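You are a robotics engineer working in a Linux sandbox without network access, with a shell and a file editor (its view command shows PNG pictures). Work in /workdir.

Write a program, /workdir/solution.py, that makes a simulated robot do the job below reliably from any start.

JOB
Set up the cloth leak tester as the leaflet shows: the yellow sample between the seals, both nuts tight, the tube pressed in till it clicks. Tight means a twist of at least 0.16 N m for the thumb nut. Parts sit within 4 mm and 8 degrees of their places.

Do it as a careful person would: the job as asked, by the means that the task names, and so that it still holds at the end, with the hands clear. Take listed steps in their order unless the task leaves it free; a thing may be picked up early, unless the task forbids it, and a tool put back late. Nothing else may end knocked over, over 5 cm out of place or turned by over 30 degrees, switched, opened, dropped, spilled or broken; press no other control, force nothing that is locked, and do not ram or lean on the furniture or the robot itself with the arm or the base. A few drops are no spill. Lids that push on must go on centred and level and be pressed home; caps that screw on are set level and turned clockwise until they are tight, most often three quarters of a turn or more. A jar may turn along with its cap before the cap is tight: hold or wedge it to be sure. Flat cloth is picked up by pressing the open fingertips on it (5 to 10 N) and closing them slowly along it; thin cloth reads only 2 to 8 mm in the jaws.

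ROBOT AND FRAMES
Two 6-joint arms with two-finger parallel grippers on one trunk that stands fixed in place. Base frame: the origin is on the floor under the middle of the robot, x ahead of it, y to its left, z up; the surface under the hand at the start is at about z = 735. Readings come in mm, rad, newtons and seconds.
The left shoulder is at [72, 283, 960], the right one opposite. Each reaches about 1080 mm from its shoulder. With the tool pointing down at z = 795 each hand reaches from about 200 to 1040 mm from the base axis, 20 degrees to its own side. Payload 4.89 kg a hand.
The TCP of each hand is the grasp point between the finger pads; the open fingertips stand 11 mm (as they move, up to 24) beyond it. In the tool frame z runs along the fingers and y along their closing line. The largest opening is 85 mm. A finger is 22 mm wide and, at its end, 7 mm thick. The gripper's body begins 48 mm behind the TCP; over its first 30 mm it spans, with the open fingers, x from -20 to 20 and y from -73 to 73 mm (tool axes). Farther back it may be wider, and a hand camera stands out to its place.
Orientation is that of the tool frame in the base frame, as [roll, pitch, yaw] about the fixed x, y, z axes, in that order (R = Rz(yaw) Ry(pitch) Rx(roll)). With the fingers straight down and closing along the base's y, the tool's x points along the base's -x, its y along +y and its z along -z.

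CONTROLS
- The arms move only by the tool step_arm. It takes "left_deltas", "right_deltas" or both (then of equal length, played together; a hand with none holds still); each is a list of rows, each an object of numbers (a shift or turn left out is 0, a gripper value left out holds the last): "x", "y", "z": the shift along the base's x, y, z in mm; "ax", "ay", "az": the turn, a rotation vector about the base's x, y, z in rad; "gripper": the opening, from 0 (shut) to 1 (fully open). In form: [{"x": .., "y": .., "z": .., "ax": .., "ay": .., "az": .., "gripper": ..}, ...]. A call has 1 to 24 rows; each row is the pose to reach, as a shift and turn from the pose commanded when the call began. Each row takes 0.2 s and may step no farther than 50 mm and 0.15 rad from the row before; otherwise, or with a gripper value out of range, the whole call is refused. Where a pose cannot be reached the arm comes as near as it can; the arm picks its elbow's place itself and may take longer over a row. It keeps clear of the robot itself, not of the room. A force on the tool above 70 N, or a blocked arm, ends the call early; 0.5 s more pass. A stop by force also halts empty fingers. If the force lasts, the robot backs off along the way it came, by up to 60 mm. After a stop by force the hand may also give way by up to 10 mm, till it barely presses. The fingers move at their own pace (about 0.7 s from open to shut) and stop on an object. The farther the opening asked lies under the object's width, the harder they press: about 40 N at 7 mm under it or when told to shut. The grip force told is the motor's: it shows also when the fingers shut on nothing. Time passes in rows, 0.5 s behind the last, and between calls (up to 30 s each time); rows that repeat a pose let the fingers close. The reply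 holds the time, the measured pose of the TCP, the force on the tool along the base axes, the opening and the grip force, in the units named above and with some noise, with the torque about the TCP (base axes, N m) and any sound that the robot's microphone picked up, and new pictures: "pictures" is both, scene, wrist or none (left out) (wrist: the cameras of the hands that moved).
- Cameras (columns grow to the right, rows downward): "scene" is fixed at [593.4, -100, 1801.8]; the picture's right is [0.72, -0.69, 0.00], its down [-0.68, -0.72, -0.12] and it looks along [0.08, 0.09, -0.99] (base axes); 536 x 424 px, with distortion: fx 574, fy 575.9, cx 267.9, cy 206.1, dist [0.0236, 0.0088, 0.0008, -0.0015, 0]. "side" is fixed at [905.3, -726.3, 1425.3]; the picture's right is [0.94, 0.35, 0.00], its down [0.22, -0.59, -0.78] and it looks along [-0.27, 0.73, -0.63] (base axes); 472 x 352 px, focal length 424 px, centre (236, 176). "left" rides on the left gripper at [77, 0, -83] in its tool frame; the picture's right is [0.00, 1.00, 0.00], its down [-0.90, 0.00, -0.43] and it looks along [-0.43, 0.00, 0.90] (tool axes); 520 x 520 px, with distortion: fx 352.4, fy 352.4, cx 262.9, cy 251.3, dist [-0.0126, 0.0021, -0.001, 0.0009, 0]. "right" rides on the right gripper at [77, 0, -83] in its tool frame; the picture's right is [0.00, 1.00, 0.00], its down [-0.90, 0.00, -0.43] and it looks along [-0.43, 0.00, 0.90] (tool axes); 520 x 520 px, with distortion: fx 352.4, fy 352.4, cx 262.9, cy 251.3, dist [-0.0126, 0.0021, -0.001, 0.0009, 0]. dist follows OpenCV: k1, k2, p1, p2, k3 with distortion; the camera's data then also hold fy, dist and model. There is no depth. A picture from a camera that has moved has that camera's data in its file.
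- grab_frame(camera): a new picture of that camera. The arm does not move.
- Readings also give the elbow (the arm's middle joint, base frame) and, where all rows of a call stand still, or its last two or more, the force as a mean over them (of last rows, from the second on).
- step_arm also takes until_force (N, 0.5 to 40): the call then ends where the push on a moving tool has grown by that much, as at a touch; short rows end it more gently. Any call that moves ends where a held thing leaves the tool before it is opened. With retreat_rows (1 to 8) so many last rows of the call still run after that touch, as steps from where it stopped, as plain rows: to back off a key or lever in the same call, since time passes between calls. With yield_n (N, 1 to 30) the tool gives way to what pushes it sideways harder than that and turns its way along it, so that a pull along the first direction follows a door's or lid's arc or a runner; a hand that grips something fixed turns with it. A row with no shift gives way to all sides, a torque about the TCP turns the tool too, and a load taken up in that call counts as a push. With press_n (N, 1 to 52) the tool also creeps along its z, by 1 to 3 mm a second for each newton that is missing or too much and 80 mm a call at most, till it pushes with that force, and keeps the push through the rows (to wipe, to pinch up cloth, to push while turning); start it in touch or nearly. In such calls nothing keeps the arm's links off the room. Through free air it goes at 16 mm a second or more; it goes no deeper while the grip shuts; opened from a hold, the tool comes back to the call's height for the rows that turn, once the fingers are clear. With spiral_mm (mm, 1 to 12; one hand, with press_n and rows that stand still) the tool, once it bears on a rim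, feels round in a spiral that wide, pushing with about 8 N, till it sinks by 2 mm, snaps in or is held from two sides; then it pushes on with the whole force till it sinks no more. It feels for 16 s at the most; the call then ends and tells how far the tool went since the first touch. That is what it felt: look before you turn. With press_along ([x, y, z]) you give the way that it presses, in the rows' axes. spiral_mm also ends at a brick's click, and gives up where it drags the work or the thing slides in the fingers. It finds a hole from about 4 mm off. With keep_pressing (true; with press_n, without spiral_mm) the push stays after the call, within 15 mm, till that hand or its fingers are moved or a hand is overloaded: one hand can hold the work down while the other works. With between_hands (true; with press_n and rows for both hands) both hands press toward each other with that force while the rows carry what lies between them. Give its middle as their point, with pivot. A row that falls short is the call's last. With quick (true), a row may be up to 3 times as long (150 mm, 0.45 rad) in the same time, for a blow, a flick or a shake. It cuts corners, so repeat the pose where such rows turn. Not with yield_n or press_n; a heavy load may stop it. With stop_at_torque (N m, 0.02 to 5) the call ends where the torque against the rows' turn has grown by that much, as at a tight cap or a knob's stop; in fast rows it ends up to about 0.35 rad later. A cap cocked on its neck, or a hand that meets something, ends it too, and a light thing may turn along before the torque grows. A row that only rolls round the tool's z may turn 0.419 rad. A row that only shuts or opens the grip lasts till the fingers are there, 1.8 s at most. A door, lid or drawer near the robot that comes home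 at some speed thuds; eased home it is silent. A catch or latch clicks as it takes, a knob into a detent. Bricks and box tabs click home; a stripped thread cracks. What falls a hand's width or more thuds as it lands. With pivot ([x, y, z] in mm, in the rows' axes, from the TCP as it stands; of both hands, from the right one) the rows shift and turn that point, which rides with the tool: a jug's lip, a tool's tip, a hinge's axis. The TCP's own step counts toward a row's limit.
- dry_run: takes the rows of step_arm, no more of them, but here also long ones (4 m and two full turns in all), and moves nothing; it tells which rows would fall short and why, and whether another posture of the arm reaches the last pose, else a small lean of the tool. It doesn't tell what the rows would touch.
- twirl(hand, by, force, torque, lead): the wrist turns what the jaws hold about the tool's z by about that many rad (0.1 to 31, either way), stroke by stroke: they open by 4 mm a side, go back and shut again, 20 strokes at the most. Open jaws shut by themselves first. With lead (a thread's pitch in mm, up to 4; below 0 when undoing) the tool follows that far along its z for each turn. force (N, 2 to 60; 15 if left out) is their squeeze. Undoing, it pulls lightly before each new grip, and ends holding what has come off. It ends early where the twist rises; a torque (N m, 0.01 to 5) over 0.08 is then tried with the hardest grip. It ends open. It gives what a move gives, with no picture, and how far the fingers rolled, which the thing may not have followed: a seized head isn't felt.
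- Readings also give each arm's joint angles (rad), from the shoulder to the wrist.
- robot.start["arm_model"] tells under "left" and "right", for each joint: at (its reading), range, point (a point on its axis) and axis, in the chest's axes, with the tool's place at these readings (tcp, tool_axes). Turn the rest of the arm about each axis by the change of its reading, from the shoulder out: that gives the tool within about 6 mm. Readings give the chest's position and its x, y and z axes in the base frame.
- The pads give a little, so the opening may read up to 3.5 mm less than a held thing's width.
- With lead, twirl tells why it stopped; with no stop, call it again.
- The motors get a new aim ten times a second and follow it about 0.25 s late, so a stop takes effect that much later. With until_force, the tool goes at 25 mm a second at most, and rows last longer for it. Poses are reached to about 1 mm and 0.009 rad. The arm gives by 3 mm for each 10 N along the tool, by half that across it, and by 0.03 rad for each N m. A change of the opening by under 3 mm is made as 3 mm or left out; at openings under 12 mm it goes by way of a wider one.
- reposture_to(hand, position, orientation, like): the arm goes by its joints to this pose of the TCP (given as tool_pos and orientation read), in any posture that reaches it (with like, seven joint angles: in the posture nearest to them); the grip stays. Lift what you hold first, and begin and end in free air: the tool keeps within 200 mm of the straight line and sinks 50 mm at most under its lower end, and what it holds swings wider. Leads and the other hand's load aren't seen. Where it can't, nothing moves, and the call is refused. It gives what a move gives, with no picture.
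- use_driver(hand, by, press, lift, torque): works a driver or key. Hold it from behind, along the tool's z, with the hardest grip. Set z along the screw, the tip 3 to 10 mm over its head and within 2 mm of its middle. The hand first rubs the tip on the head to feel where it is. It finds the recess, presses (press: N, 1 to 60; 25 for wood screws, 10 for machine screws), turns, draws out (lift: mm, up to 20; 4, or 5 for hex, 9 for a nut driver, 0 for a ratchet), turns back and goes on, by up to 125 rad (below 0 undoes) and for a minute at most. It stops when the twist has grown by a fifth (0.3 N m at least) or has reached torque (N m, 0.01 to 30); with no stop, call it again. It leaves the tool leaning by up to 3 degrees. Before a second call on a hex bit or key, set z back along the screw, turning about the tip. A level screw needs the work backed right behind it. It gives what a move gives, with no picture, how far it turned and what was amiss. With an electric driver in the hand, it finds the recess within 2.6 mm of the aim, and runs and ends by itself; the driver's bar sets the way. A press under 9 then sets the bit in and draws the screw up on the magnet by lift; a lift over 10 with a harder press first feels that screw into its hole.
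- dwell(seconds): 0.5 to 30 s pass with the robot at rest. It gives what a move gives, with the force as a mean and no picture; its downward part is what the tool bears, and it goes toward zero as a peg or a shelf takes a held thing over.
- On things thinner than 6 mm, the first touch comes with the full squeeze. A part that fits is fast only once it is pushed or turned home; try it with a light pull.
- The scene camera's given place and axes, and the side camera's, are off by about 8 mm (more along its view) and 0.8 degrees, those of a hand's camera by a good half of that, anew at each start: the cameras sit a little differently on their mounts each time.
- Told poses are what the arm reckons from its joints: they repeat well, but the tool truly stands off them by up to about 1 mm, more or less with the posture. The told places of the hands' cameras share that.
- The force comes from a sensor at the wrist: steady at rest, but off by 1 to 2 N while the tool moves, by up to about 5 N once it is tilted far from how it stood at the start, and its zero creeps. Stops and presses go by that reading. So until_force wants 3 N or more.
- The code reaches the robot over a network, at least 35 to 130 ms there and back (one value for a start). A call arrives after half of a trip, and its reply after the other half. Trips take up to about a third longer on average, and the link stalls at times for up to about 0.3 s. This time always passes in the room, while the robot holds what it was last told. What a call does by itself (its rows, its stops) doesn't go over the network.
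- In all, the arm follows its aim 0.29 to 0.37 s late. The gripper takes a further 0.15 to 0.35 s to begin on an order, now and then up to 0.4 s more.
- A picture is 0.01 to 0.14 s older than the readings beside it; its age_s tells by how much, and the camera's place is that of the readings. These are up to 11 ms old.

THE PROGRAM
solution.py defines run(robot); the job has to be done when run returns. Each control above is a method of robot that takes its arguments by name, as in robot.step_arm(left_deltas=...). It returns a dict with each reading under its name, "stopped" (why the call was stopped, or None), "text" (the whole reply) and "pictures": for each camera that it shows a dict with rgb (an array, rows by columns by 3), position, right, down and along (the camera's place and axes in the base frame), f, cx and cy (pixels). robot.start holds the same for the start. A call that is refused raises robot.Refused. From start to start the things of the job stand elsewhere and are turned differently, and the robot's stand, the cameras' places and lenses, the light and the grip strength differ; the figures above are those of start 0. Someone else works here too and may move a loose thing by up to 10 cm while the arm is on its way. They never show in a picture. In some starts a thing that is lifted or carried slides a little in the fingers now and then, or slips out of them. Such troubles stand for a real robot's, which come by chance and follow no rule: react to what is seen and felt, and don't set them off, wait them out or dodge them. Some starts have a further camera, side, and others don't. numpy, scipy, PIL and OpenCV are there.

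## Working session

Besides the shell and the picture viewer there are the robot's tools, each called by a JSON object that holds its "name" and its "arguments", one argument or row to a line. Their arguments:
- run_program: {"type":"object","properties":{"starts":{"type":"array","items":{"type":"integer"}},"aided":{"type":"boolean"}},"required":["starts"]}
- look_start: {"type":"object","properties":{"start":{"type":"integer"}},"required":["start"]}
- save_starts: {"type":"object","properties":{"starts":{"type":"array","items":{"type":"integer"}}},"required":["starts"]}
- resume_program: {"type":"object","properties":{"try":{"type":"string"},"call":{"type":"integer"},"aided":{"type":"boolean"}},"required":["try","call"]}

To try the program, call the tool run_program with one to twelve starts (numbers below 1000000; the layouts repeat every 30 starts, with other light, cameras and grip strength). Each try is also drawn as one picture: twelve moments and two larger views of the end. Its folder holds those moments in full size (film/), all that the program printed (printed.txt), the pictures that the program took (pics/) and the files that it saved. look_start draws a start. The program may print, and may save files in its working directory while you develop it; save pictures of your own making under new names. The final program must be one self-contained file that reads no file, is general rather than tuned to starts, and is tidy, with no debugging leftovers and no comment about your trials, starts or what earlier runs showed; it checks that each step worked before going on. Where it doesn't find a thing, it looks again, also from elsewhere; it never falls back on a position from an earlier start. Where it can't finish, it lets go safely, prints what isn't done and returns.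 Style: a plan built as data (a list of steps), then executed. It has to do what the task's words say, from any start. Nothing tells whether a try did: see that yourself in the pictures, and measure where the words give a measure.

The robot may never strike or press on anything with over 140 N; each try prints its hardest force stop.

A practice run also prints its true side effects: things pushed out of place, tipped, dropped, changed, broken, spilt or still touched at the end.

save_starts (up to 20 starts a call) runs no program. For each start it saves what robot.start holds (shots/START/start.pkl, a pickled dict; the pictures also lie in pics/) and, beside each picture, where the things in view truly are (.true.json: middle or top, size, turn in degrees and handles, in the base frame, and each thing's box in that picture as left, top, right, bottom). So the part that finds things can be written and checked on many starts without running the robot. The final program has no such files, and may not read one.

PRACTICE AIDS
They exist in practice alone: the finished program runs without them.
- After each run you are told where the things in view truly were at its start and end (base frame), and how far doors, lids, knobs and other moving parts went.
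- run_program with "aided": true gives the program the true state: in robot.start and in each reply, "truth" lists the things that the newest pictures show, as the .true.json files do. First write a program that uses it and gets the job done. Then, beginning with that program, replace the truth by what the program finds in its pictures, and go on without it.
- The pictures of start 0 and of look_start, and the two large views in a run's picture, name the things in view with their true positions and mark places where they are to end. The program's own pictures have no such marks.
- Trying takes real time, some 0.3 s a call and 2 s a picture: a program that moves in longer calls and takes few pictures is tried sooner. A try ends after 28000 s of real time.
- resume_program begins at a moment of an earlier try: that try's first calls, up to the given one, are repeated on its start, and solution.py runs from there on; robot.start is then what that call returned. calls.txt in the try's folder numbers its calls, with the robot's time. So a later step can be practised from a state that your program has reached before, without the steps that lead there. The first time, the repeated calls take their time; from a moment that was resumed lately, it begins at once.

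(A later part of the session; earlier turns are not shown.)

```bash
cd /workdir && cat src/10_*.py src/20_*.py
```

```text
"""Sets up the cloth leak tester as its leaflet shows.

The parts are known by their shapes. They are found by fitting those shapes to the edges in the
hand camera's pictures, and every part is carried through the same cycle: look, grip, look at it in
the fingers, feel it into its seat, let go, look again. Lengths are in mm, angles in rad.
"""
from contextlib import suppress
from dataclasses import dataclass, replace
from functools import cached_property, lru_cache
from itertools import product

import cv2
import numpy as np
from scipy.optimize import least_squares
from scipy.spatial.transform import Rotation

PI = np.pi
FAR = 1e4
X, Y, Z = np.eye(3)


class Trouble(Exception):
    """Something did not go as meant; the step may be tried again."""


class NoWay(Trouble):
    """The arm cannot get there, and has not moved."""


# ---------------------------------------------------------------------------------------- geometry

def turn(vector):
    return Rotation.from_rotvec(vector).as_matrix()


def turn_of(rotation):
    return Rotation.from_matrix(rotation).as_rotvec()


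def frame(position=(0, 0, 0), rotation=np.eye(3)):
    """A pose, or a stack of poses, as a 4 x 4 matrix."""
    position, rotation = np.asarray(position, float), np.asarray(rotation, float)
    pose = np.zeros(np.broadcast_shapes(position.shape[:-1], rotation.shape[:-2]) + (4, 4))
    pose[..., :3, :3], pose[..., :3, 3], pose[..., 3, 3] = rotation, position, 1
    return pose


def spun(axis, angles):
    return frame(rotation=turn(np.multiply.outer(angles, axis)))


def shifted(pose, shift):
    return frame(shift) @ pose


def inverse(pose):
    return np.linalg.inv(pose)


def carry(pose, points):
    """The points, given in the pose's own frame, in the frame that the pose is given in."""
    return np.asarray(points) @ np.swapaxes(pose[..., :3, :3], -1, -2) + pose[..., None, :3, 3]


def norm(vectors):
    return np.linalg.norm(vectors, axis=-1)


def unit(vectors):
    return vectors / (norm(vectors)[..., None] + 1e-12)


def angle_between(a, b):
    return np.arccos(np.clip((a * b).sum(-1), -1, 1))


def swing(a, b):
    """The smallest rotation that takes direction a to direction b."""
    return turn(unit(np.cross(a, b)) * angle_between(a, b))


def span(half, step):
    """Evenly spaced values to both sides of zero."""
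    count = int(half / step + 0.01)
    return np.arange(-count, count + 1) * step


def grid(*ranges):
    return np.stack(np.meshgrid(*ranges, indexing="ij"), -1).reshape(-1, len(ranges)).astype(float)


# ------------------------------------------------------------------------------------------ shapes

def block(half_x, half_y, bottom, top, x=0, y=0):
    """A solid is a box cut down to a ring: x, y, z of its middle, half sizes, outer and inner radius."""
    return x, y, (bottom + top) / 2, half_x, half_y, (top - bottom) / 2, FAR, -FAR


def barrel(radius, bottom, top, bore=-FAR, x=0, y=0, half_y=FAR):
    return x, y, (bottom + top) / 2, radius, min(radius, half_y), (top - bottom) / 2, radius, bore


def arc(radius, z, x=0, start=0, sweep=2 * PI):
    """An edge is a row of points, each with the direction of the edge there."""
    count = int(np.clip(radius * sweep / 2.5, 14, 48))
    a = start + (np.arange(count) + 0.5) * sweep / count
    return np.c_[x + radius * np.cos(a), radius * np.sin(a), z + 0 * a, -np.sin(a), np.cos(a), 0 * a]


def line(a, b):
    a, b = np.array(a, float), np.array(b, float)
    count = int(np.clip(norm(b - a) / 2.5, 2, 24))
    along = (np.arange(count)[:, None] + 1) / (count + 1)
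    return np.c_[a + along * (b - a), np.tile(unit(b - a), (count, 1))]


def rectangle(half_x, half_y, z):
    corners = [(half_x, half_y, z), (-half_x, half_y, z), (-half_x, -half_y, z), (half_x, -half_y, z)]
    return np.vstack([line(corners[i - 1], corners[i]) for i in range(4)])


@dataclass(eq=False)
class Shape:
    """A rigid thing in its own frame: z up, the origin in the middle of its foot."""
    solids: list
    edges: list = ()        # sharp edges
    flanks: list = ()       # round walls with an outline: x, bottom, top, radius below, radius above
    paint: tuple = ()       # its telling colour, and points on it that have that colour
    round: bool = True
    reversible: bool = False
    fallen: tuple = ()      # tilts at which it comes to rest when it is not upright
    grip: tuple = ()        # width in the jaws, and the heights between which it has that width
    tips: tuple = ()        # heights down to which the fingertips may reach, best first
    squeeze: float = 9      # how far under its width the jaws are driven
    squash: float = 0       # how far it gives way to them
    lean: float = 1.5       # how much is lost for each rad by which the fingers lean

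    def __post_init__(self):
        self.solids = np.array(self.solids, float)
        low = (self.solids[:, :3] - self.solids[:, 3:6]).min(0)
        high = (self.solids[:, :3] + self.solids[:, 3:6]).max(0)
        self.middle, self.half, self.height = (low + high) / 2, (high - low) / 2, high[2]
        self.flat = self.half[2] < self.half[0] / 3

    @property
    def held_width(self):
        return self.grip[0] - self.squash - 0.5

    def distance(self, points):
        """How far the points are outside the shape; never more than the true distance."""
        offset = points[..., None, :] - self.solids[:, :3]
        out = np.abs(offset) - self.solids[:, 3:6]
        radius = np.hypot(offset[..., 0], offset[..., 1])
        opening = np.sqrt(np.maximum(np.maximum(self.solids[:, 7], 0) ** 2 - self.solids[:, 4] ** 2, 0))
        ring = np.maximum(radius - self.solids[:, 6], self.solids[:, 7] - radius)
        ring = np.where(opening > 0, np.maximum(ring, opening - np.abs(offset[..., 0])), ring)
        side = np.hypot(np.maximum(out[..., 0], 0), np.maximum(out[..., 1], 0))
        side = np.maximum(side + np.minimum(out[..., :2].max(-1), 0), ring)
        outside = np.hypot(np.maximum(side, 0), np.maximum(out[..., 2], 0))
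        return (outside + np.minimum(np.maximum(side, out[..., 2]), 0)).min(-1)

    def hides(self, points, eye, skin=0.4):
        """Which of the points cannot be seen from the eye, because the shape is in the way."""
        start = points[:, None] - self.solids[:, :3]
        way = (eye - points)[:, None] + 1e-9
        half = self.solids[:, 3:6] - skin
        ends = np.stack([(-half - start) / way, (half - start) / way])
        enter, leave = np.maximum(ends.min(0).max(-1), 0), np.minimum(ends.max(0).min(-1), 1)
        length = (way[..., :2] ** 2).sum(-1)
        nearest = -(start[..., :2] * way[..., :2]).sum(-1) / length
        miss = (start[..., :2] ** 2).sum(-1) - nearest ** 2 * length
        outer, inner = (np.sqrt(np.maximum(np.maximum(radius, 0) ** 2 - miss, 0) / length)
                        for radius in (self.solids[:, 6] - skin, self.solids[:, 7] + skin))
        enter, leave = np.maximum(enter, nearest - outer), np.minimum(leave, nearest + outer)
        return ((leave > enter) & ((enter < nearest - inner) | (leave > nearest + inner))).any(1)

    def outline(self, eye):
        """The edges and outlines that show from the eye."""
        rows = list(self.edges)
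        for x, bottom, top, below, above in self.flanks:
            radius = below + (above - below) * (eye[2] - bottom) / (top - bottom)
            away = np.hypot(eye[0] - x, eye[1])
            if abs(radius) < 0.8 * away:
                for a in np.arctan2(eye[1], eye[0] - x) + np.arccos(radius / away) * np.array([1, -1]):
                    out = np.array([np.cos(a), np.sin(a), 0])
                    rows.append(line(x * X + below * out + bottom * Z, x * X + above * out + top * Z))
        rows = np.vstack(rows)
        return rows[~self.hides(rows[:, :3], eye)]

    def grounded(self, pose):
        """The pose that is turned like this one, with the middle over the origin and the lowest point at its level."""
        pose = frame(rotation=pose[:3, :3]) @ frame(-self.middle)
        return shifted(pose, -carry(pose, self.hull)[:, 2].min() * Z)

    @cached_property
    def hull(self):
        """Points that span the outside of the shape."""
        points = []
        for x, y, z, half_x, half_y, half_z, radius, _ in self.solids:
            for level in np.linspace(z - half_z, z + half_z, 2 + int(half_z / 15)):
                rim = rectangle(half_x, half_y, level)[::4] if radius == FAR else arc(radius, level)[::3]
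                points.append(rim[:, :3] + (x, y, 0))
        return np.vstack(points)


def spots(*edges):
    return np.vstack(edges)[::2, :3]


RODS = (-58, 58)

BASE = Shape(
    [block(85, 55, 0, 15), barrel(31, 15, 21.5, bore=26)] + [barrel(4, 15, 123, x=x) for x in RODS],
    [rectangle(84.6, 54.8, 15), arc(31, 21.5), arc(26, 21.5)], [(x, 25, 120, 3.9, 3.9) for x in RODS],
    ("blue", spots(rectangle(74, 44, 15))), round=False)
CUP = Shape(
    [barrel(25, 0, 45, bore=23.2), barrel(25, 0, 2)],
    [arc(25.2, 45), arc(23.2, 45), arc(24.8, 0)], [(0, 0, 45, 24.9, 25.1)],
    ("white", spots(arc(24.2, 45), arc(25, 30), arc(25, 15))), fallen=(0.3, PI / 2, PI),
    grip=(50, 8, 45), tips=(24, 32), squeeze=4)
SLEEVE = Shape(
    [barrel(9.5, 0, 55, bore=4.3)],
    [arc(r, z) for r in (9.4, 4.3) for z in (0, 55)], [(0, 0, 55, 9.4, 9.4)],
    ("black", spots(*(arc(9.5, z) for z in (10, 22, 34, 46)), arc(2.5, 55))), reversible=True,
    fallen=(PI / 2,), grip=(19, 0, 55), tips=(41, 33))
WELL_PLATE = Shape(
    [block(72, 28, 0, 8), barrel(27.7, 8, 29.5, bore=23.5, half_y=19.5)]
    + [barrel(9.5, 8, 29.5, bore=4.4, x=x) for x in RODS],
    [rectangle(72, 28, 0), rectangle(72, 28, 7.8), arc(13.9, 7.8)]
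    + [arc(r, 29.5, x) for r in (9.5, 4.4) for x in RODS]
    + [arc(r, 29.5, start=a - 0.75, sweep=1.5) for r in (27.7, 23.5) for a in (0, PI)],
    [(x, 8, 29.5, 9.5, 9.5) for x in RODS],
    ("metal", spots(rectangle(42, 22, 8))), round=False, grip=(56, 0, 8), tips=(-3, 0.8, 4))
SEAL = Shape(
    [barrel(22, 0, 6, bore=14)], [arc(r, z) for r in (22, 14) for z in (0, 6)], (),
    ("red", spots(arc(18, 6), arc(18, 0))), reversible=True,
    grip=(44, 0, 6), tips=(1,), squeeze=19, squash=16, lean=6)
HOOP = Shape(
    [barrel(22, 0, 9)], [arc(r, z) for r in (22.1, 17.8) for z in (0, 9)], (),
    ("yellow", spots(*(arc(r, z) for r in (6, 13) for z in (0, 9)))), reversible=True,
    grip=(44, 0, 9), tips=(1.5, 4), squeeze=5, lean=3)
CLAMP_PLATE = Shape(
    [block(72, 28, 0, 8), barrel(18, 8, 24, bore=13.2)],
    [rectangle(72, 28, 0), rectangle(72, 28, 7.8), arc(18, 23.8), arc(13.2, 23.8), arc(18, 8)]
    + [arc(4.5, 7.8, x) for x in RODS], [(0, 8, 24, 18, 18)],
    ("black", spots(rectangle(42, 22, 8))), round=False, grip=(56, 0, 8), tips=(-3, 0.8, 4))
NUT = Shape(
    [barrel(14.4, 4, 15, bore=4), barrel(8, 0, 4, bore=4)],
    [arc(14.2, 15), arc(4, 15), arc(14.2, 4), arc(8, 0), arc(4, 0)], [(0, 4, 15, 14.3, 14.3)],
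    ("brass", spots(arc(7, 15), arc(11, 15), arc(11, 4))), fallen=(PI, PI / 2),
    grip=(28.5, 4, 15), tips=(4, 5.5))
TUBE = Shape(
    [barrel(12.5, 0, 150, bore=9.7)],
    [arc(r, z) for r in (12.4, 9.7) for z in (0, 150)], [(0, z, z + 75, 12.4, 12.4) for z in (0, 75)],
    ("glass", spots(*(arc(12.5, z) for z in (30, 60, 90, 120)))), reversible=True,
    fallen=(PI / 2,), grip=(25, 0, 150), tips=(125, 135), squeeze=7)
FUNNEL = Shape(
    [barrel(8, 0, 20), barrel(12.4, 20, 24), barrel(27.8, 49, 60, bore=25.8)]
    + [barrel(12 + 0.63 * rise, 24 + rise, 29 + rise) for rise in range(0, 25, 5)],
    [arc(27.8, 60), arc(25.8, 60), arc(7.9, 0)],
    [(0, 0, 20, 8, 8), (0, 24, 49, 12, 27.8), (0, 49, 60, 27.8, 27.8)],
    ("orange", spots(arc(20, 49), arc(27.8, 54), arc(20, 36))), fallen=(1.19, PI),
    grip=(55.6, 49, 60), tips=(44, 48, 50.5), squeeze=5)

# What stands still, in the frame of the work board's top: x along it, y toward the leaflet.
BOARD_HALF = np.array([420, 165])
BOARD_THICK = 10.5
BOARD_TOP = 735 + BOARD_THICK
RAIL_HEIGHT = 8
BASE_ON_BOARD = frame((0, 20, 0))
FURNITURE = Shape(
    [block(*BOARD_HALF, -BOARD_THICK, 0), block(600, 305, -60, -BOARD_THICK, y=100),    # board and table
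     block(2000, 50, -700, 1500, y=455), block(110, 45, 200, 350, x=-820, y=375),       # wall and door lever
     block(700, 135, 770, 1500, y=285)]                                                 # wall shelf
    + [block(25, out, 560 + 2 * out, 800, x=x, y=410 - out)                             # its brackets
       for x in (-455, 455) for out in (25, 50, 75, 100)])
HOLDERS = Shape(
    [barrel(3.5, 0, 25, x=x, y=-110) for x in (-300, -240)]
    + [barrel(9, 0, 25, x=170, y=110), barrel(14, 0, 25, x=260, y=110)]
    + [block(3, 24, 0, RAIL_HEIGHT, x + side, 105) for x in (-330, -245, -160) for side in (-10, 10)]
    + [block(3, 30, 0, RAIL_HEIGHT, x + side) for x in (-230, 230) for side in (-38, 38)])
LEAFLET = Shape([block(225, 170, -60, 6, y=165)])
LEAFLET_ON_BOARD = frame((0, 178, -BOARD_THICK), turn(0.96 * X))
TRUNK = Shape([block(155, 560, 600, 800, x=25), barrel(60, 800, 1600)])


@dataclass(eq=False)
class Thing:
    name: str
    shape: Shape
    pose: np.ndarray
    match: float = 0        # how well it agreed with the pictures

    @property
    def middle(self):
        return carry(self.pose, [self.shape.middle])[0]

    def at(self, pose):
        return Thing(self.name, self.shape, pose)

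    @property
    def tilt(self):
        """How far it is from upright."""
        tilt = angle_between(self.pose[:3, 2], Z)
        return min(tilt, PI - tilt) if self.shape.reversible else tilt

    def is_near(self, points, reach):
        """Which of the points are within reach of the box round the thing."""
        out = np.abs((points - self.middle) @ self.pose[:3, :3]) - self.shape.half
        return (out[..., 0] < reach) & (out[..., 1] < reach) & (out[..., 2] < reach)

    def distance(self, points):
        return self.shape.distance(carry(inverse(self.pose), points))

    def hides(self, points, eye):
        local = carry(inverse(self.pose), np.vstack([points, eye]))
        return self.shape.hides(local[:-1], local[-1])
```

```bash
cd /workdir && cat src/30_*.py src/40_*.py
```

```text
# -------------------------------------------------------------------------------- the robot's body

FULL_OPENING = 85
DOWN = frame(rotation=np.diag([-1, 1, -1]))
CAMERA = frame((77, 0, -83), np.array([[0, 1, 0], [-0.9024, 0, -0.431], [-0.431, 0, 0.9024]]).T)
PADS = Shape(
    [block(11, 3.3, -26, 11, y=side * 45.9) for side in (-1, 1)],
    [line(np.multiply(a, (1, side, 1)), np.multiply(b, (1, side, 1))) for side in (-1, 1) for a, b in (
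        ((11, 42.6, 11), (11, 49.2, 11)), ((11, 42.6, 11), (-11, 42.6, 11)), ((11, 42.6, 11), (11, 42.6, -26)),
        ((11, 49.2, 11), (11, 49.2, -26)), ((-11, 42.6, 11), (-11, 42.6, -26)), ((11, 42.6, -26), (-11, 42.6, -26)))],
    (), ("any", np.array([(12, 46, 0), (12, -46, 0)])))


def fingertip(opening):
    """How far the fingertips stand beyond the TCP: the fingers swing forward as they shut."""
    return 11 + 0.95 * (np.sqrt(57.15 ** 2 - (opening / 2 - 4.9) ** 2) - 43)


@lru_cache(maxsize=None)
def finger_shape(opening):
    """The fingers as the hand camera sees them, drawn a little large."""
    inner, tip = opening / 2, fingertip(opening)
    layers = [(12, -0.5, 9, 37, -1.5), (10, 4, 17, 30, 6), (14, 4, 32, 60, 24), (21, -4, 45, 100, 42)]
    return Shape([block(half, (outside - inside) / 2, tip - back, tip - front, y=side * (inner + (inside + outside) / 2))
                  for half, inside, outside, back, front in layers for side in (-1, 1)])


@lru_cache(maxsize=None)
def hand_balls(opening):
    """Balls (x, y, z, radius) in the tool frame that stand for the fingers, the gripper and its camera."""
    inner, tip = opening / 2, fingertip(opening)
    finger = [(x, inner + y, tip - back, 0) for x in (-11, -4, 4, 11) for y in (0, 7) for back in (0, 8)]
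    finger += [(x, inner, tip - back, 0) for x in (-11, 0, 11) for back in (16, 26, 36)]
    finger += [(x, inner + y, tip - back, r) for x in (-5, 5)
               for y, back, r in ((7, 17, 6), (10, 27, 8), (17, 38, 10), (22, 52, 11))]
    finger += [(x, y, z, r) for x in (-10, 10) for y, z, r in
               ((inner + 3, tip - 52, 9), (inner / 2 + 9, -52, 9), (24, -62, 12), (42, -66, 12))]
    finger += [(0, 46 + inner / 4, -66, 17)]
    body = [(x, 0, -60, 12) for x in (-10, 0, 10)] + [(0, y, -102, 38) for y in (-12, 12)]
    body += [(0, 0, z, 43) for z in (-130, -165, -200)] + [(0, 0, -245, 60), (50, 0, -105, 16), (82, 0, -94, 30)]
    return np.array(finger + [(x, -y, z, r) for x, y, z, r in finger] + body, float)


class Linkage:
    """The kinematics of an arm, elbow up. The left arm is the mirror image of the right one."""

    def __init__(self, model, chest):
        points, axes = np.array(model["point"]) + chest, np.array(model["axis"])
        self.mirror = np.diag([1, np.sign(axes[0][2]), 1, 1])
        self.shoulder, self.origin = points[0], points[0] * np.diag(self.mirror)[:3]
        self.upper = norm(np.cross(points[3] - points[0], axes[1]))
        self.fore = norm(np.cross(points[4] - points[3], axes[1]))
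        self.aside = abs((points[5] - points[0]) @ axes[1])
        self.wrist = norm(np.cross(points[6] - points[5], axes[6]))
        self.tool = abs((np.array(model["tcp"]) + chest - points[5]) @ axes[6])
        self.low, self.high = np.delete(np.array(model["range"]), 2, 0).T
        self.low = np.maximum(self.low + 0.08, (-2, -FAR, 0.25, -FAR, 0.45, -FAR))
        self.high = np.minimum(self.high - 0.08, (2, FAR, FAR, FAR, PI - 0.45, FAR))

    def joints(self, poses):
        """The joint angles for a stack of tool poses, and whether each is within easy reach."""
        poses = self.mirror @ poses @ self.mirror
        x, y, z = (poses[:, :3, 3] - self.tool * poses[:, :3, 2] - self.origin).T
        out = np.sqrt(np.maximum(x * x + y * y - self.aside ** 2, 1))
        pan = np.arctan2(y, x) - np.arctan2(self.aside, out)
        hand = (spun(Z, -pan) @ poses @ DOWN)[:, :3, :3]
        pitch, lean = np.arctan2(hand[:, 0, 2], hand[:, 2, 2]), np.arcsin(np.clip(-hand[:, 1, 2], -1, 1))
        roll = np.arctan2(hand[:, 1, 0], hand[:, 1, 1])
        out, z = out - self.wrist * np.cos(pitch), z + self.wrist * np.sin(pitch)
        stretch = (out * out + z * z - self.upper ** 2 - self.fore ** 2) / (2 * self.upper * self.fore)
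        elbow = np.arccos(np.clip(stretch, -1, 1))
        lift = np.arctan2(out, z) - np.arctan2(self.fore * np.sin(elbow), self.upper + self.fore * np.cos(elbow))
        joints = np.c_[pan, lift, elbow, lift + elbow - pitch, PI / 2 - lean, -roll]
        return joints, ((joints > self.low) & (joints < self.high)).all(1)

    def forward(self, joints):
        """The tool poses for a stack of joint angles, and balls that stand for the arm's links."""
        pan, lift, elbow, bend, lean, roll = joints.T
        plane = frame(self.origin) @ spun(Z, pan)
        upper = plane @ spun(Y, lift) @ frame(self.upper * Z)
        fore = upper @ spun(Y, elbow) @ frame(self.fore * Z)
        wrist = fore @ spun(Y, -bend) @ frame(self.aside * Y)
        tool = wrist @ frame(self.wrist * X) @ spun(X, PI / 2 - lean) @ spun(Z, -roll) @ DOWN @ frame(self.tool * Z)
        links = [(upper, [(0, -137, -back, 62) for back in (0, 100, 200, 300)] + [(0, 0, 0, 68)]),
                 (fore, [(0, 0, -back, 45) for back in (70, 140, 210, 280)] + [(0, -12, 0, 52)]),
                 (wrist, [(0, -65, 0, 45), (-12, 0, 0, 52), (45, 0, 0, 45)])]
        centres = np.concatenate([carry(self.mirror @ link, np.array(balls)[:, :3]) for link, balls in links], 1)
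        return self.mirror @ tool @ self.mirror, centres, np.array([b[3] for _, balls in links for b in balls])


# ------------------------------------------------------------------------------------------ vision

MAYBE = 0.3     # agreement with the pictures from which on a guess is worth a closer look
SURE = 0.5      # from which on a thing counts as found
GOOD = 0.66     # and from which on no better guess is looked for

# Colours against the grey of the board: ranges of log(red / green), log(green / blue), log(brightness).
COLOURS = {
    "red": ((0.55, 3), (-0.3, 0.55), (-1.2, 1.5)),
    "orange": ((0.35, 3), (0.45, 5), (-1.3, 1.5)),
    "yellow": ((-0.1, 0.35), (0.5, 5), (-0.4, 1.5)),
    "brass": ((-0.15, 0.4), (0.3, 5), (-1.2, 1.5)),
    "blue": ((-2, -0.2), (-0.8, -0.05), (-1.3, 0.7)),
    "glass": ((-0.5, -0.03), (-0.3, 0.09), (-0.1, 1.2)),
    "white": ((-0.12, 0.12), (-0.12, 0.18), (0.03, 2)),
    "metal": ((-0.12, 0.12), (-0.15, 0.12), (-0.3, 2)),
    "black": ((-0.35, 0.25), (-0.35, 0.3), (-5, -0.3)),
    "any": ((-9, 9), (-9, 9), (-9, 9)),
    "grey": ((-0.08, 0.08), (-0.08, 0.08), (-0.4, 0.4)),
}


def sample(image, pixels):
    """The image at a 2-D array of pixel places; zero outside of it."""
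    return cv2.remap(image, np.asarray(pixels, np.float32), None, cv2.INTER_LINEAR)


def doubled(directions):
    """Directions at twice their angle, so that opposite ones come out the same."""
    x, y = directions.T
    return np.c_[x * x - y * y, 2 * x * y]


class View:
    """One picture, freed of its distortion. `mount` is the camera's offset from its told place."""

    def __init__(self, picture, board=None, mount=np.eye(4), tool=None, fingers=None):
        axes = np.array([picture["right"], picture["down"], picture["along"]], float).T
        self.told = frame(picture["position"], turn(turn_of(axes))) if tool is None else tool @ CAMERA
        self.picture, self.board, self.mount, self.fingers = picture, board, mount, fingers
        self.lens = np.array([[picture["f"], 0, picture["cx"]],
                              [0, picture.get("fy", picture["f"]), picture["cy"]], [0, 0, 1]], float)
        rgb = np.asarray(picture["rgb"], np.float32)
        self.size = np.array(rgb.shape[1::-1])
        bent = cv2.initUndistortRectifyMap(self.lens, np.array(picture.get("dist", [0] * 5), float), None,
                                           self.lens, tuple(map(int, self.size)), cv2.CV_32FC1)
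        self.image = cv2.GaussianBlur(cv2.remap(rgb, *bent, cv2.INTER_CUBIC, borderMode=cv2.BORDER_REPLICATE),
                                      (0, 0), 0.7)
        self.painted = {}

    @property
    def pose(self):
        return self.told @ self.mount

    @property
    def eye(self):
        return self.pose[:3, 3]

    @property
    def matrix(self):
        return self.lens @ inverse(self.pose)[:3]

    def project(self, points):
        matrix = self.matrix
        rays = points @ matrix[:, :3].T + matrix[:, 3]
        return rays[..., :2] / np.maximum(rays[..., 2:], 1e-3)

    def shows(self, points, others=()):
        pixels = self.project(points)
        seen = ((pixels > 4) & (pixels < self.size - 5)).all(-1)
        for thing in [*others, self.fingers]:
            if thing is not None and seen.any():
                seen[seen] = ~thing.hides(points[seen], self.eye)
        return seen

    def outline(self, thing):
        """Points on the thing's outline, their pixels, and the directions across the outline there."""
        rows = thing.shape.outline(carry(inverse(thing.pose), [self.eye])[0])
        points = carry(thing.pose, rows[:, :3])
        pixels = self.project(points)
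        along = unit(self.project(points + 0.1 * rows[:, 3:] @ thing.pose[:3, :3].T) - pixels)
        return points, pixels, np.c_[-along[:, 1], along[:, 0]]

    def edges(self, thing, others, reach):
        """Pairs the thing's outline with the nearest clear edges within `reach` pixels.

        Gives the points, the directions across, how far off the edges lie, and how clear they are.
        """
        points, pixels, across = self.outline(thing)
        seen = self.shows(points, others)
        points, pixels, across = points[seen], pixels[seen], across[seen]
        if not len(points):
            return points, across, np.zeros(0), np.zeros(0)
        steps = np.arange(-reach - 1, reach + 1.1, 0.5)
        track = pixels[:, None] + steps[:, None] * across[:, None]
        along = (across[:, ::-1] * (1, -1))[:, None]
        profile = sum(sample(self.image, track + side * along) for side in (-1.2, 0, 1.2)) / 3
        slope = norm(profile[:, 2:] - profile[:, :-2])
        before, here, after, steps = slope[:, :-2], slope[:, 1:-1], slope[:, 2:], steps[2:-2]
        clear = np.where((here > before) & (here >= after), here ** 2 / (here ** 2 + 7 ** 2), 0)
        best = np.arange(len(points)), (clear * np.exp(-1.2 * (steps / reach) ** 2)).argmax(1)
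        bow = np.minimum(before[best] - 2 * here[best] + after[best], -1e-6)
        off = steps[best[1]] + np.clip(0.25 * (before[best] - after[best]) / bow, -0.5, 0.5)
        return points, across, off, clear[best]

    @cached_property
    def free(self):
        """1 where the picture is not covered by the fingers."""
        coarse = self.size // 4
        pixels = grid(np.arange(coarse[1]), np.arange(coarse[0]))[:, ::-1] * 4 + 1.5
        rays = np.c_[pixels, np.ones(len(pixels))] @ inverse(self.lens).T
        free = self.shows(carry(self.pose, 400 * rays)).reshape(coarse[::-1]).astype(np.float32)
        return cv2.resize(cv2.erode(free, np.ones((3, 3))), tuple(map(int, self.size)))

    @cached_property
    def grain(self):
        """For each pixel the direction of the edge there (as a doubled angle), and whether it is free."""
        dx, dy = (cv2.Sobel(self.image, -1, *order, scale=1 / 8) for order in ((1, 0), (0, 1)))
        xx, xy, yy = (dx * dx).sum(2), (dx * dy).sum(2), (dy * dy).sum(2)
        grain = cv2.GaussianBlur(np.dstack([xx - yy, 2 * xy]) / (xx + yy + 6 ** 2)[..., None], (0, 0), 0.8)
        return np.dstack([grain * self.free[..., None], self.free])

    @cached_property
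    def tones(self):
        """The picture's colours against the board's grey, or against its own middle tone."""
        logs = np.log(np.maximum(self.image, 0) + 6)
        tones = np.dstack([logs[..., 0] - logs[..., 1], logs[..., 1] - logs[..., 2], logs.mean(2)])
        found = tones[::8, ::8].reshape(-1, 3)
        found = found[found[:, :2].sum(1) < np.percentile(found[:, :2].sum(1), 50)]
        if self.board is not None:
            points = carry(self.board, grid(np.arange(-405, 410, 10), np.arange(-150, 155, 10), [0]))
            points = points[self.shows(points)]
            if len(points) > 60:
                found = sample(tones, self.project(points)[None])[0]
        return tones - np.median(found, 0)

    def colour(self, name):
        """For each pixel how well it has that colour, from 0 to 1."""
        if name not in self.painted:
            low, high = np.array(COLOURS[name], np.float32).T
            inside = np.minimum(self.tones - low, high - self.tones) / np.float32([0.08, 0.08, 0.2])
            least = 0.4 if name == "glass" else 0       # glass takes on the colour of what is behind it
            self.painted[name] = np.clip(inside.min(2) + 0.5, least, 1) * self.free
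        return self.painted[name]

    def paint(self, thing):
        """The points on the thing that face the camera and should have its telling colour."""
        points = carry(thing.pose, thing.shape.paint[1])
        return points[~thing.hides(points, self.eye)]


def best_of(guesses):
    return max((guess for guess in guesses if guess), key=lambda guess: guess.match, default=None)


def nudged(thing, step):
    """The thing's pose after a shift and a turn about its middle."""
    return frame(thing.middle + step[:3], turn(step[3:])) @ shifted(thing.pose, -thing.middle)


def fit(thing, views, doubt, others=(), axes=np.eye(3), reaches=(5, 4, 3, 2.5, 2, 2)):
    """The thing at the pose that best suits the pictures.

    `doubt` is how far its present pose may be off: three shifts and three turns, along `axes`.
    """
    basis = np.kron(np.eye(2), axes)
    trust = basis @ np.diag(1 / np.square(doubt)) @ basis.T
    thing, gone = thing.at(thing.pose), np.zeros(6)
    for reach in reaches:
        normal, rest = trust.copy(), -trust @ gone
        for view in views:
            points, across, off, clear = view.edges(thing, others, reach)
            pull = np.stack([((view.project(points + 0.1 * axis) - view.project(points)) * across).sum(1) / 0.1
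                             for axis in (X, Y, Z)], 1)
            rows = np.c_[pull, np.cross(points - thing.middle, pull)]
            weight = clear / (1 + (off / (0.3 * reach)) ** 2) ** 2
            normal += rows.T @ (rows * weight[:, None])
            rest += rows.T @ (off * weight)
        step = np.linalg.solve(normal, rest)
        thing.pose, gone = nudged(thing, step), gone + step
    thing.match = agreement(thing, views, others)
    return thing


def agreement(thing, views, others=()):
    """How well the thing at its pose agrees with the pictures, by outline and colour, from 0 to 1."""
    hits, tints = [np.zeros(8)], [np.full(2, 0.5)]
    for view in views:
        points, across, off, clear = view.edges(thing, others, 2)
        if len(points):
            grain = sample(view.grain, (view.project(points) + off[:, None] * across)[None])[0]
            aligned = np.where(grain[:, 2] < 0.5, 1, (unit(grain[:, :2]) * doubled(across)).sum(1))
            hits.append(np.minimum(1.5 * clear, 1) * np.exp(-(off / 1.5) ** 2) * np.clip(2 * aligned - 0.7, 0, 1))
        points = view.paint(thing)
        pixels = view.project(points[view.shows(points, others)])
        if len(pixels):
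            free = sample(view.free, pixels[None])[0] > 0.9
            tints.append(sample(view.colour(thing.shape.paint[0]), pixels[None])[0][free])
    return np.concatenate(hits).mean() * min(1, 0.4 + 1.2 * np.concatenate(tints).mean())


def scan(thing, views, shifts):
    """How much the pictures speak for the thing at each of the shifts from its pose."""
    def spread(view, points, moves):
        """For each move a row with the pixel columns of the moved points, and one with their pixel rows."""
        fixed, moved = np.float32(view.matrix @ np.c_[points, np.ones(len(points))].T), np.float32(view.matrix[:, :3] @ moves.T)
        x, y, depth = fixed[:, None] + moved[..., None]
        depth = np.maximum(depth, 1)
        return x / depth, y / depth, cv2.INTER_LINEAR

    if len(shifts) > 20000:
        return np.concatenate([scan(thing, views, half) for half in np.array_split(shifts, 2)])
    middle = thing.middle + shifts.mean(0)
    views = [view for view in views if (np.abs(view.project(middle) - view.size / 2) < view.size * 0.7).all()]
    edge, tint, count, area = np.zeros((4, len(shifts)))
    for view in views:
        points = view.paint(thing)
        if len(points):
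            pixels = spread(view, points[::1 + len(points) // 16], shifts)
            tint += cv2.remap(view.colour(thing.shape.paint[0]), *pixels).mean(1)
            area += cv2.remap(view.free, *pixels).mean(1)
    tint /= area + 0.05
    likely = tint > 0.15
    for view in views if likely.any() else ():
        points, _, across = view.outline(thing)
        few = slice(None, None, 1 + len(points) // 90)
        grain = cv2.remap(view.grain, *spread(view, points[few], shifts[likely]))
        weights = np.c_[doubled(across[few]), np.zeros(grain.shape[1])]
        edge[likely] += grain.reshape(len(grain), -1) @ np.float32(weights.ravel() / len(weights))
        count[likely] += grain[..., 2].mean(1)
    return edge / (count + 0.25) * np.minimum(1, 0.3 + 1.2 * tint)


def seek(thing, views, shifts, doubt, others=(), axes=np.eye(3), turns=((0, 0, 0),), reaches=(4, 3, 2.5, 2, 2)):
    """The thing fitted to the pictures, starting from the best of these shifts and turns along `axes`."""
    shifts = shifts @ axes.T
    starts = [thing.at(nudged(thing, np.r_[0, 0, 0, axes @ step])) for step in turns]
    scores = np.array([scan(start, views, shifts) for start in starts])
    which, shift = np.unravel_index(scores.argmax(), scores.shape)
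    return fit(thing.at(shifted(starts[which].pose, shifts[shift])), views, doubt, others, axes, reaches)


def calibrate(base, views, mount, others):
    """Finds how the hand camera sits, and with it the base's pose, from views of the base and of the pads.

    Each view is first matched by itself. Sets `mount` and gives the base.
    """
    blurred = {**views[0].picture, "rgb": np.mean([view.picture["rgb"] for view in views], 0)}
    hand = View(blurred, mount=mount, tool=np.eye(4))
    pads = seek(Thing("pads", PADS, np.eye(4)), [hand], grid(span(13, 0.5), span(13, 0.5), span(12, 3)),
                (2, 2, 4, 0.01, 0.01, 0.01), axes=CAMERA[:3, :3])
    shifts = grid(span(20, 1), span(20, 1), span(8, 8))
    alone = [seek(base, [view], shifts, (5, 5, 8, 0.02, 0.02, 0.03), others) for view in views]
    sightings = []
    for view, thing in [(hand, pads)] + list(zip(views, alone)):
        points, across, off, clear = view.edges(thing, () if view is hand else others, 2)
        if thing.match > SURE:
            sightings.append((view, carry(inverse(thing.pose), points), view.project(points) + off[:, None] * across,
                              across * clear[:, None]))
    if len(sightings) < 5:
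        raise Trouble("the base does not show well enough to calibrate the camera")
    heading = np.arctan2(base.pose[1, 0], base.pose[0, 0])

    def misfit(values):
        mount[:] = frame(values[:3], turn(values[3:6] / 400))
        pose = frame(base.pose[:3, 3] + values[6:9], turn((heading + values[9] / 400) * Z))
        errors = [((view.project(points if view is hand else carry(pose, points)) - pixels) * across).sum(1)
                  for view, points, pixels, across in sightings]
        return np.r_[np.concatenate(errors), values[:6] / 5], pose

    errors, pose = misfit(least_squares(lambda values: misfit(values)[0], np.zeros(10), loss="soft_l1", f_scale=0.5).x)
    if np.median(np.abs(errors)) > 0.6:
        raise Trouble("the views of the base do not agree")
    return base.at(pose)


def find_board(views, height):
    """The rough pose of the work board, from the colours on it in pictures that may be partly covered."""
    pitch = 6
    xs, ys = np.arange(-300, 1700, pitch), np.arange(-1400, 1000, pitch)
    floor = grid(xs, ys, [height + 12]).reshape(len(xs), len(ys), 3)
    marks = {"grey": [(0, 0, *BOARD_HALF)], "blue": [(0, 20, 85, 55)], "yellow": [(-330, 105, 20, 20)],
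             "red": [(-245, 105, 22, 22), (-160, 105, 22, 22)]}
    maps = {name: np.max([sample(view.colour(name), view.project(floor)) for view in views], 0) for name in marks}
    window = span(80 * pitch, pitch)
    best = (-FAR, None)
    for yaw in np.radians(np.arange(-180, 180, 2.5)):
        local = grid(window, window) @ turn(yaw * Z)[:2, :2]
        score = 0
        for name, boxes in marks.items():
            inside, around = (np.any([(np.abs(local - box[:2]) < np.add(box[2:], margin)).all(1) for box in boxes], 0)
                              for margin in (0, 30))
            around &= ~inside
            kernel = (inside / inside.sum() - 0.7 * around / around.sum()).reshape(len(window), -1)
            weight = 1 if name in ("grey", "blue") else 0.5
            score = score + weight * cv2.matchTemplate(maps[name], kernel.astype(np.float32), cv2.TM_CCORR)
        i, j = np.unravel_index(score.argmax(), score.shape)
        if score[i, j] > best[0]:
            best = score[i, j], frame((xs[i + 80], ys[j + 80], height), turn(yaw * Z))
    return best[1]
```

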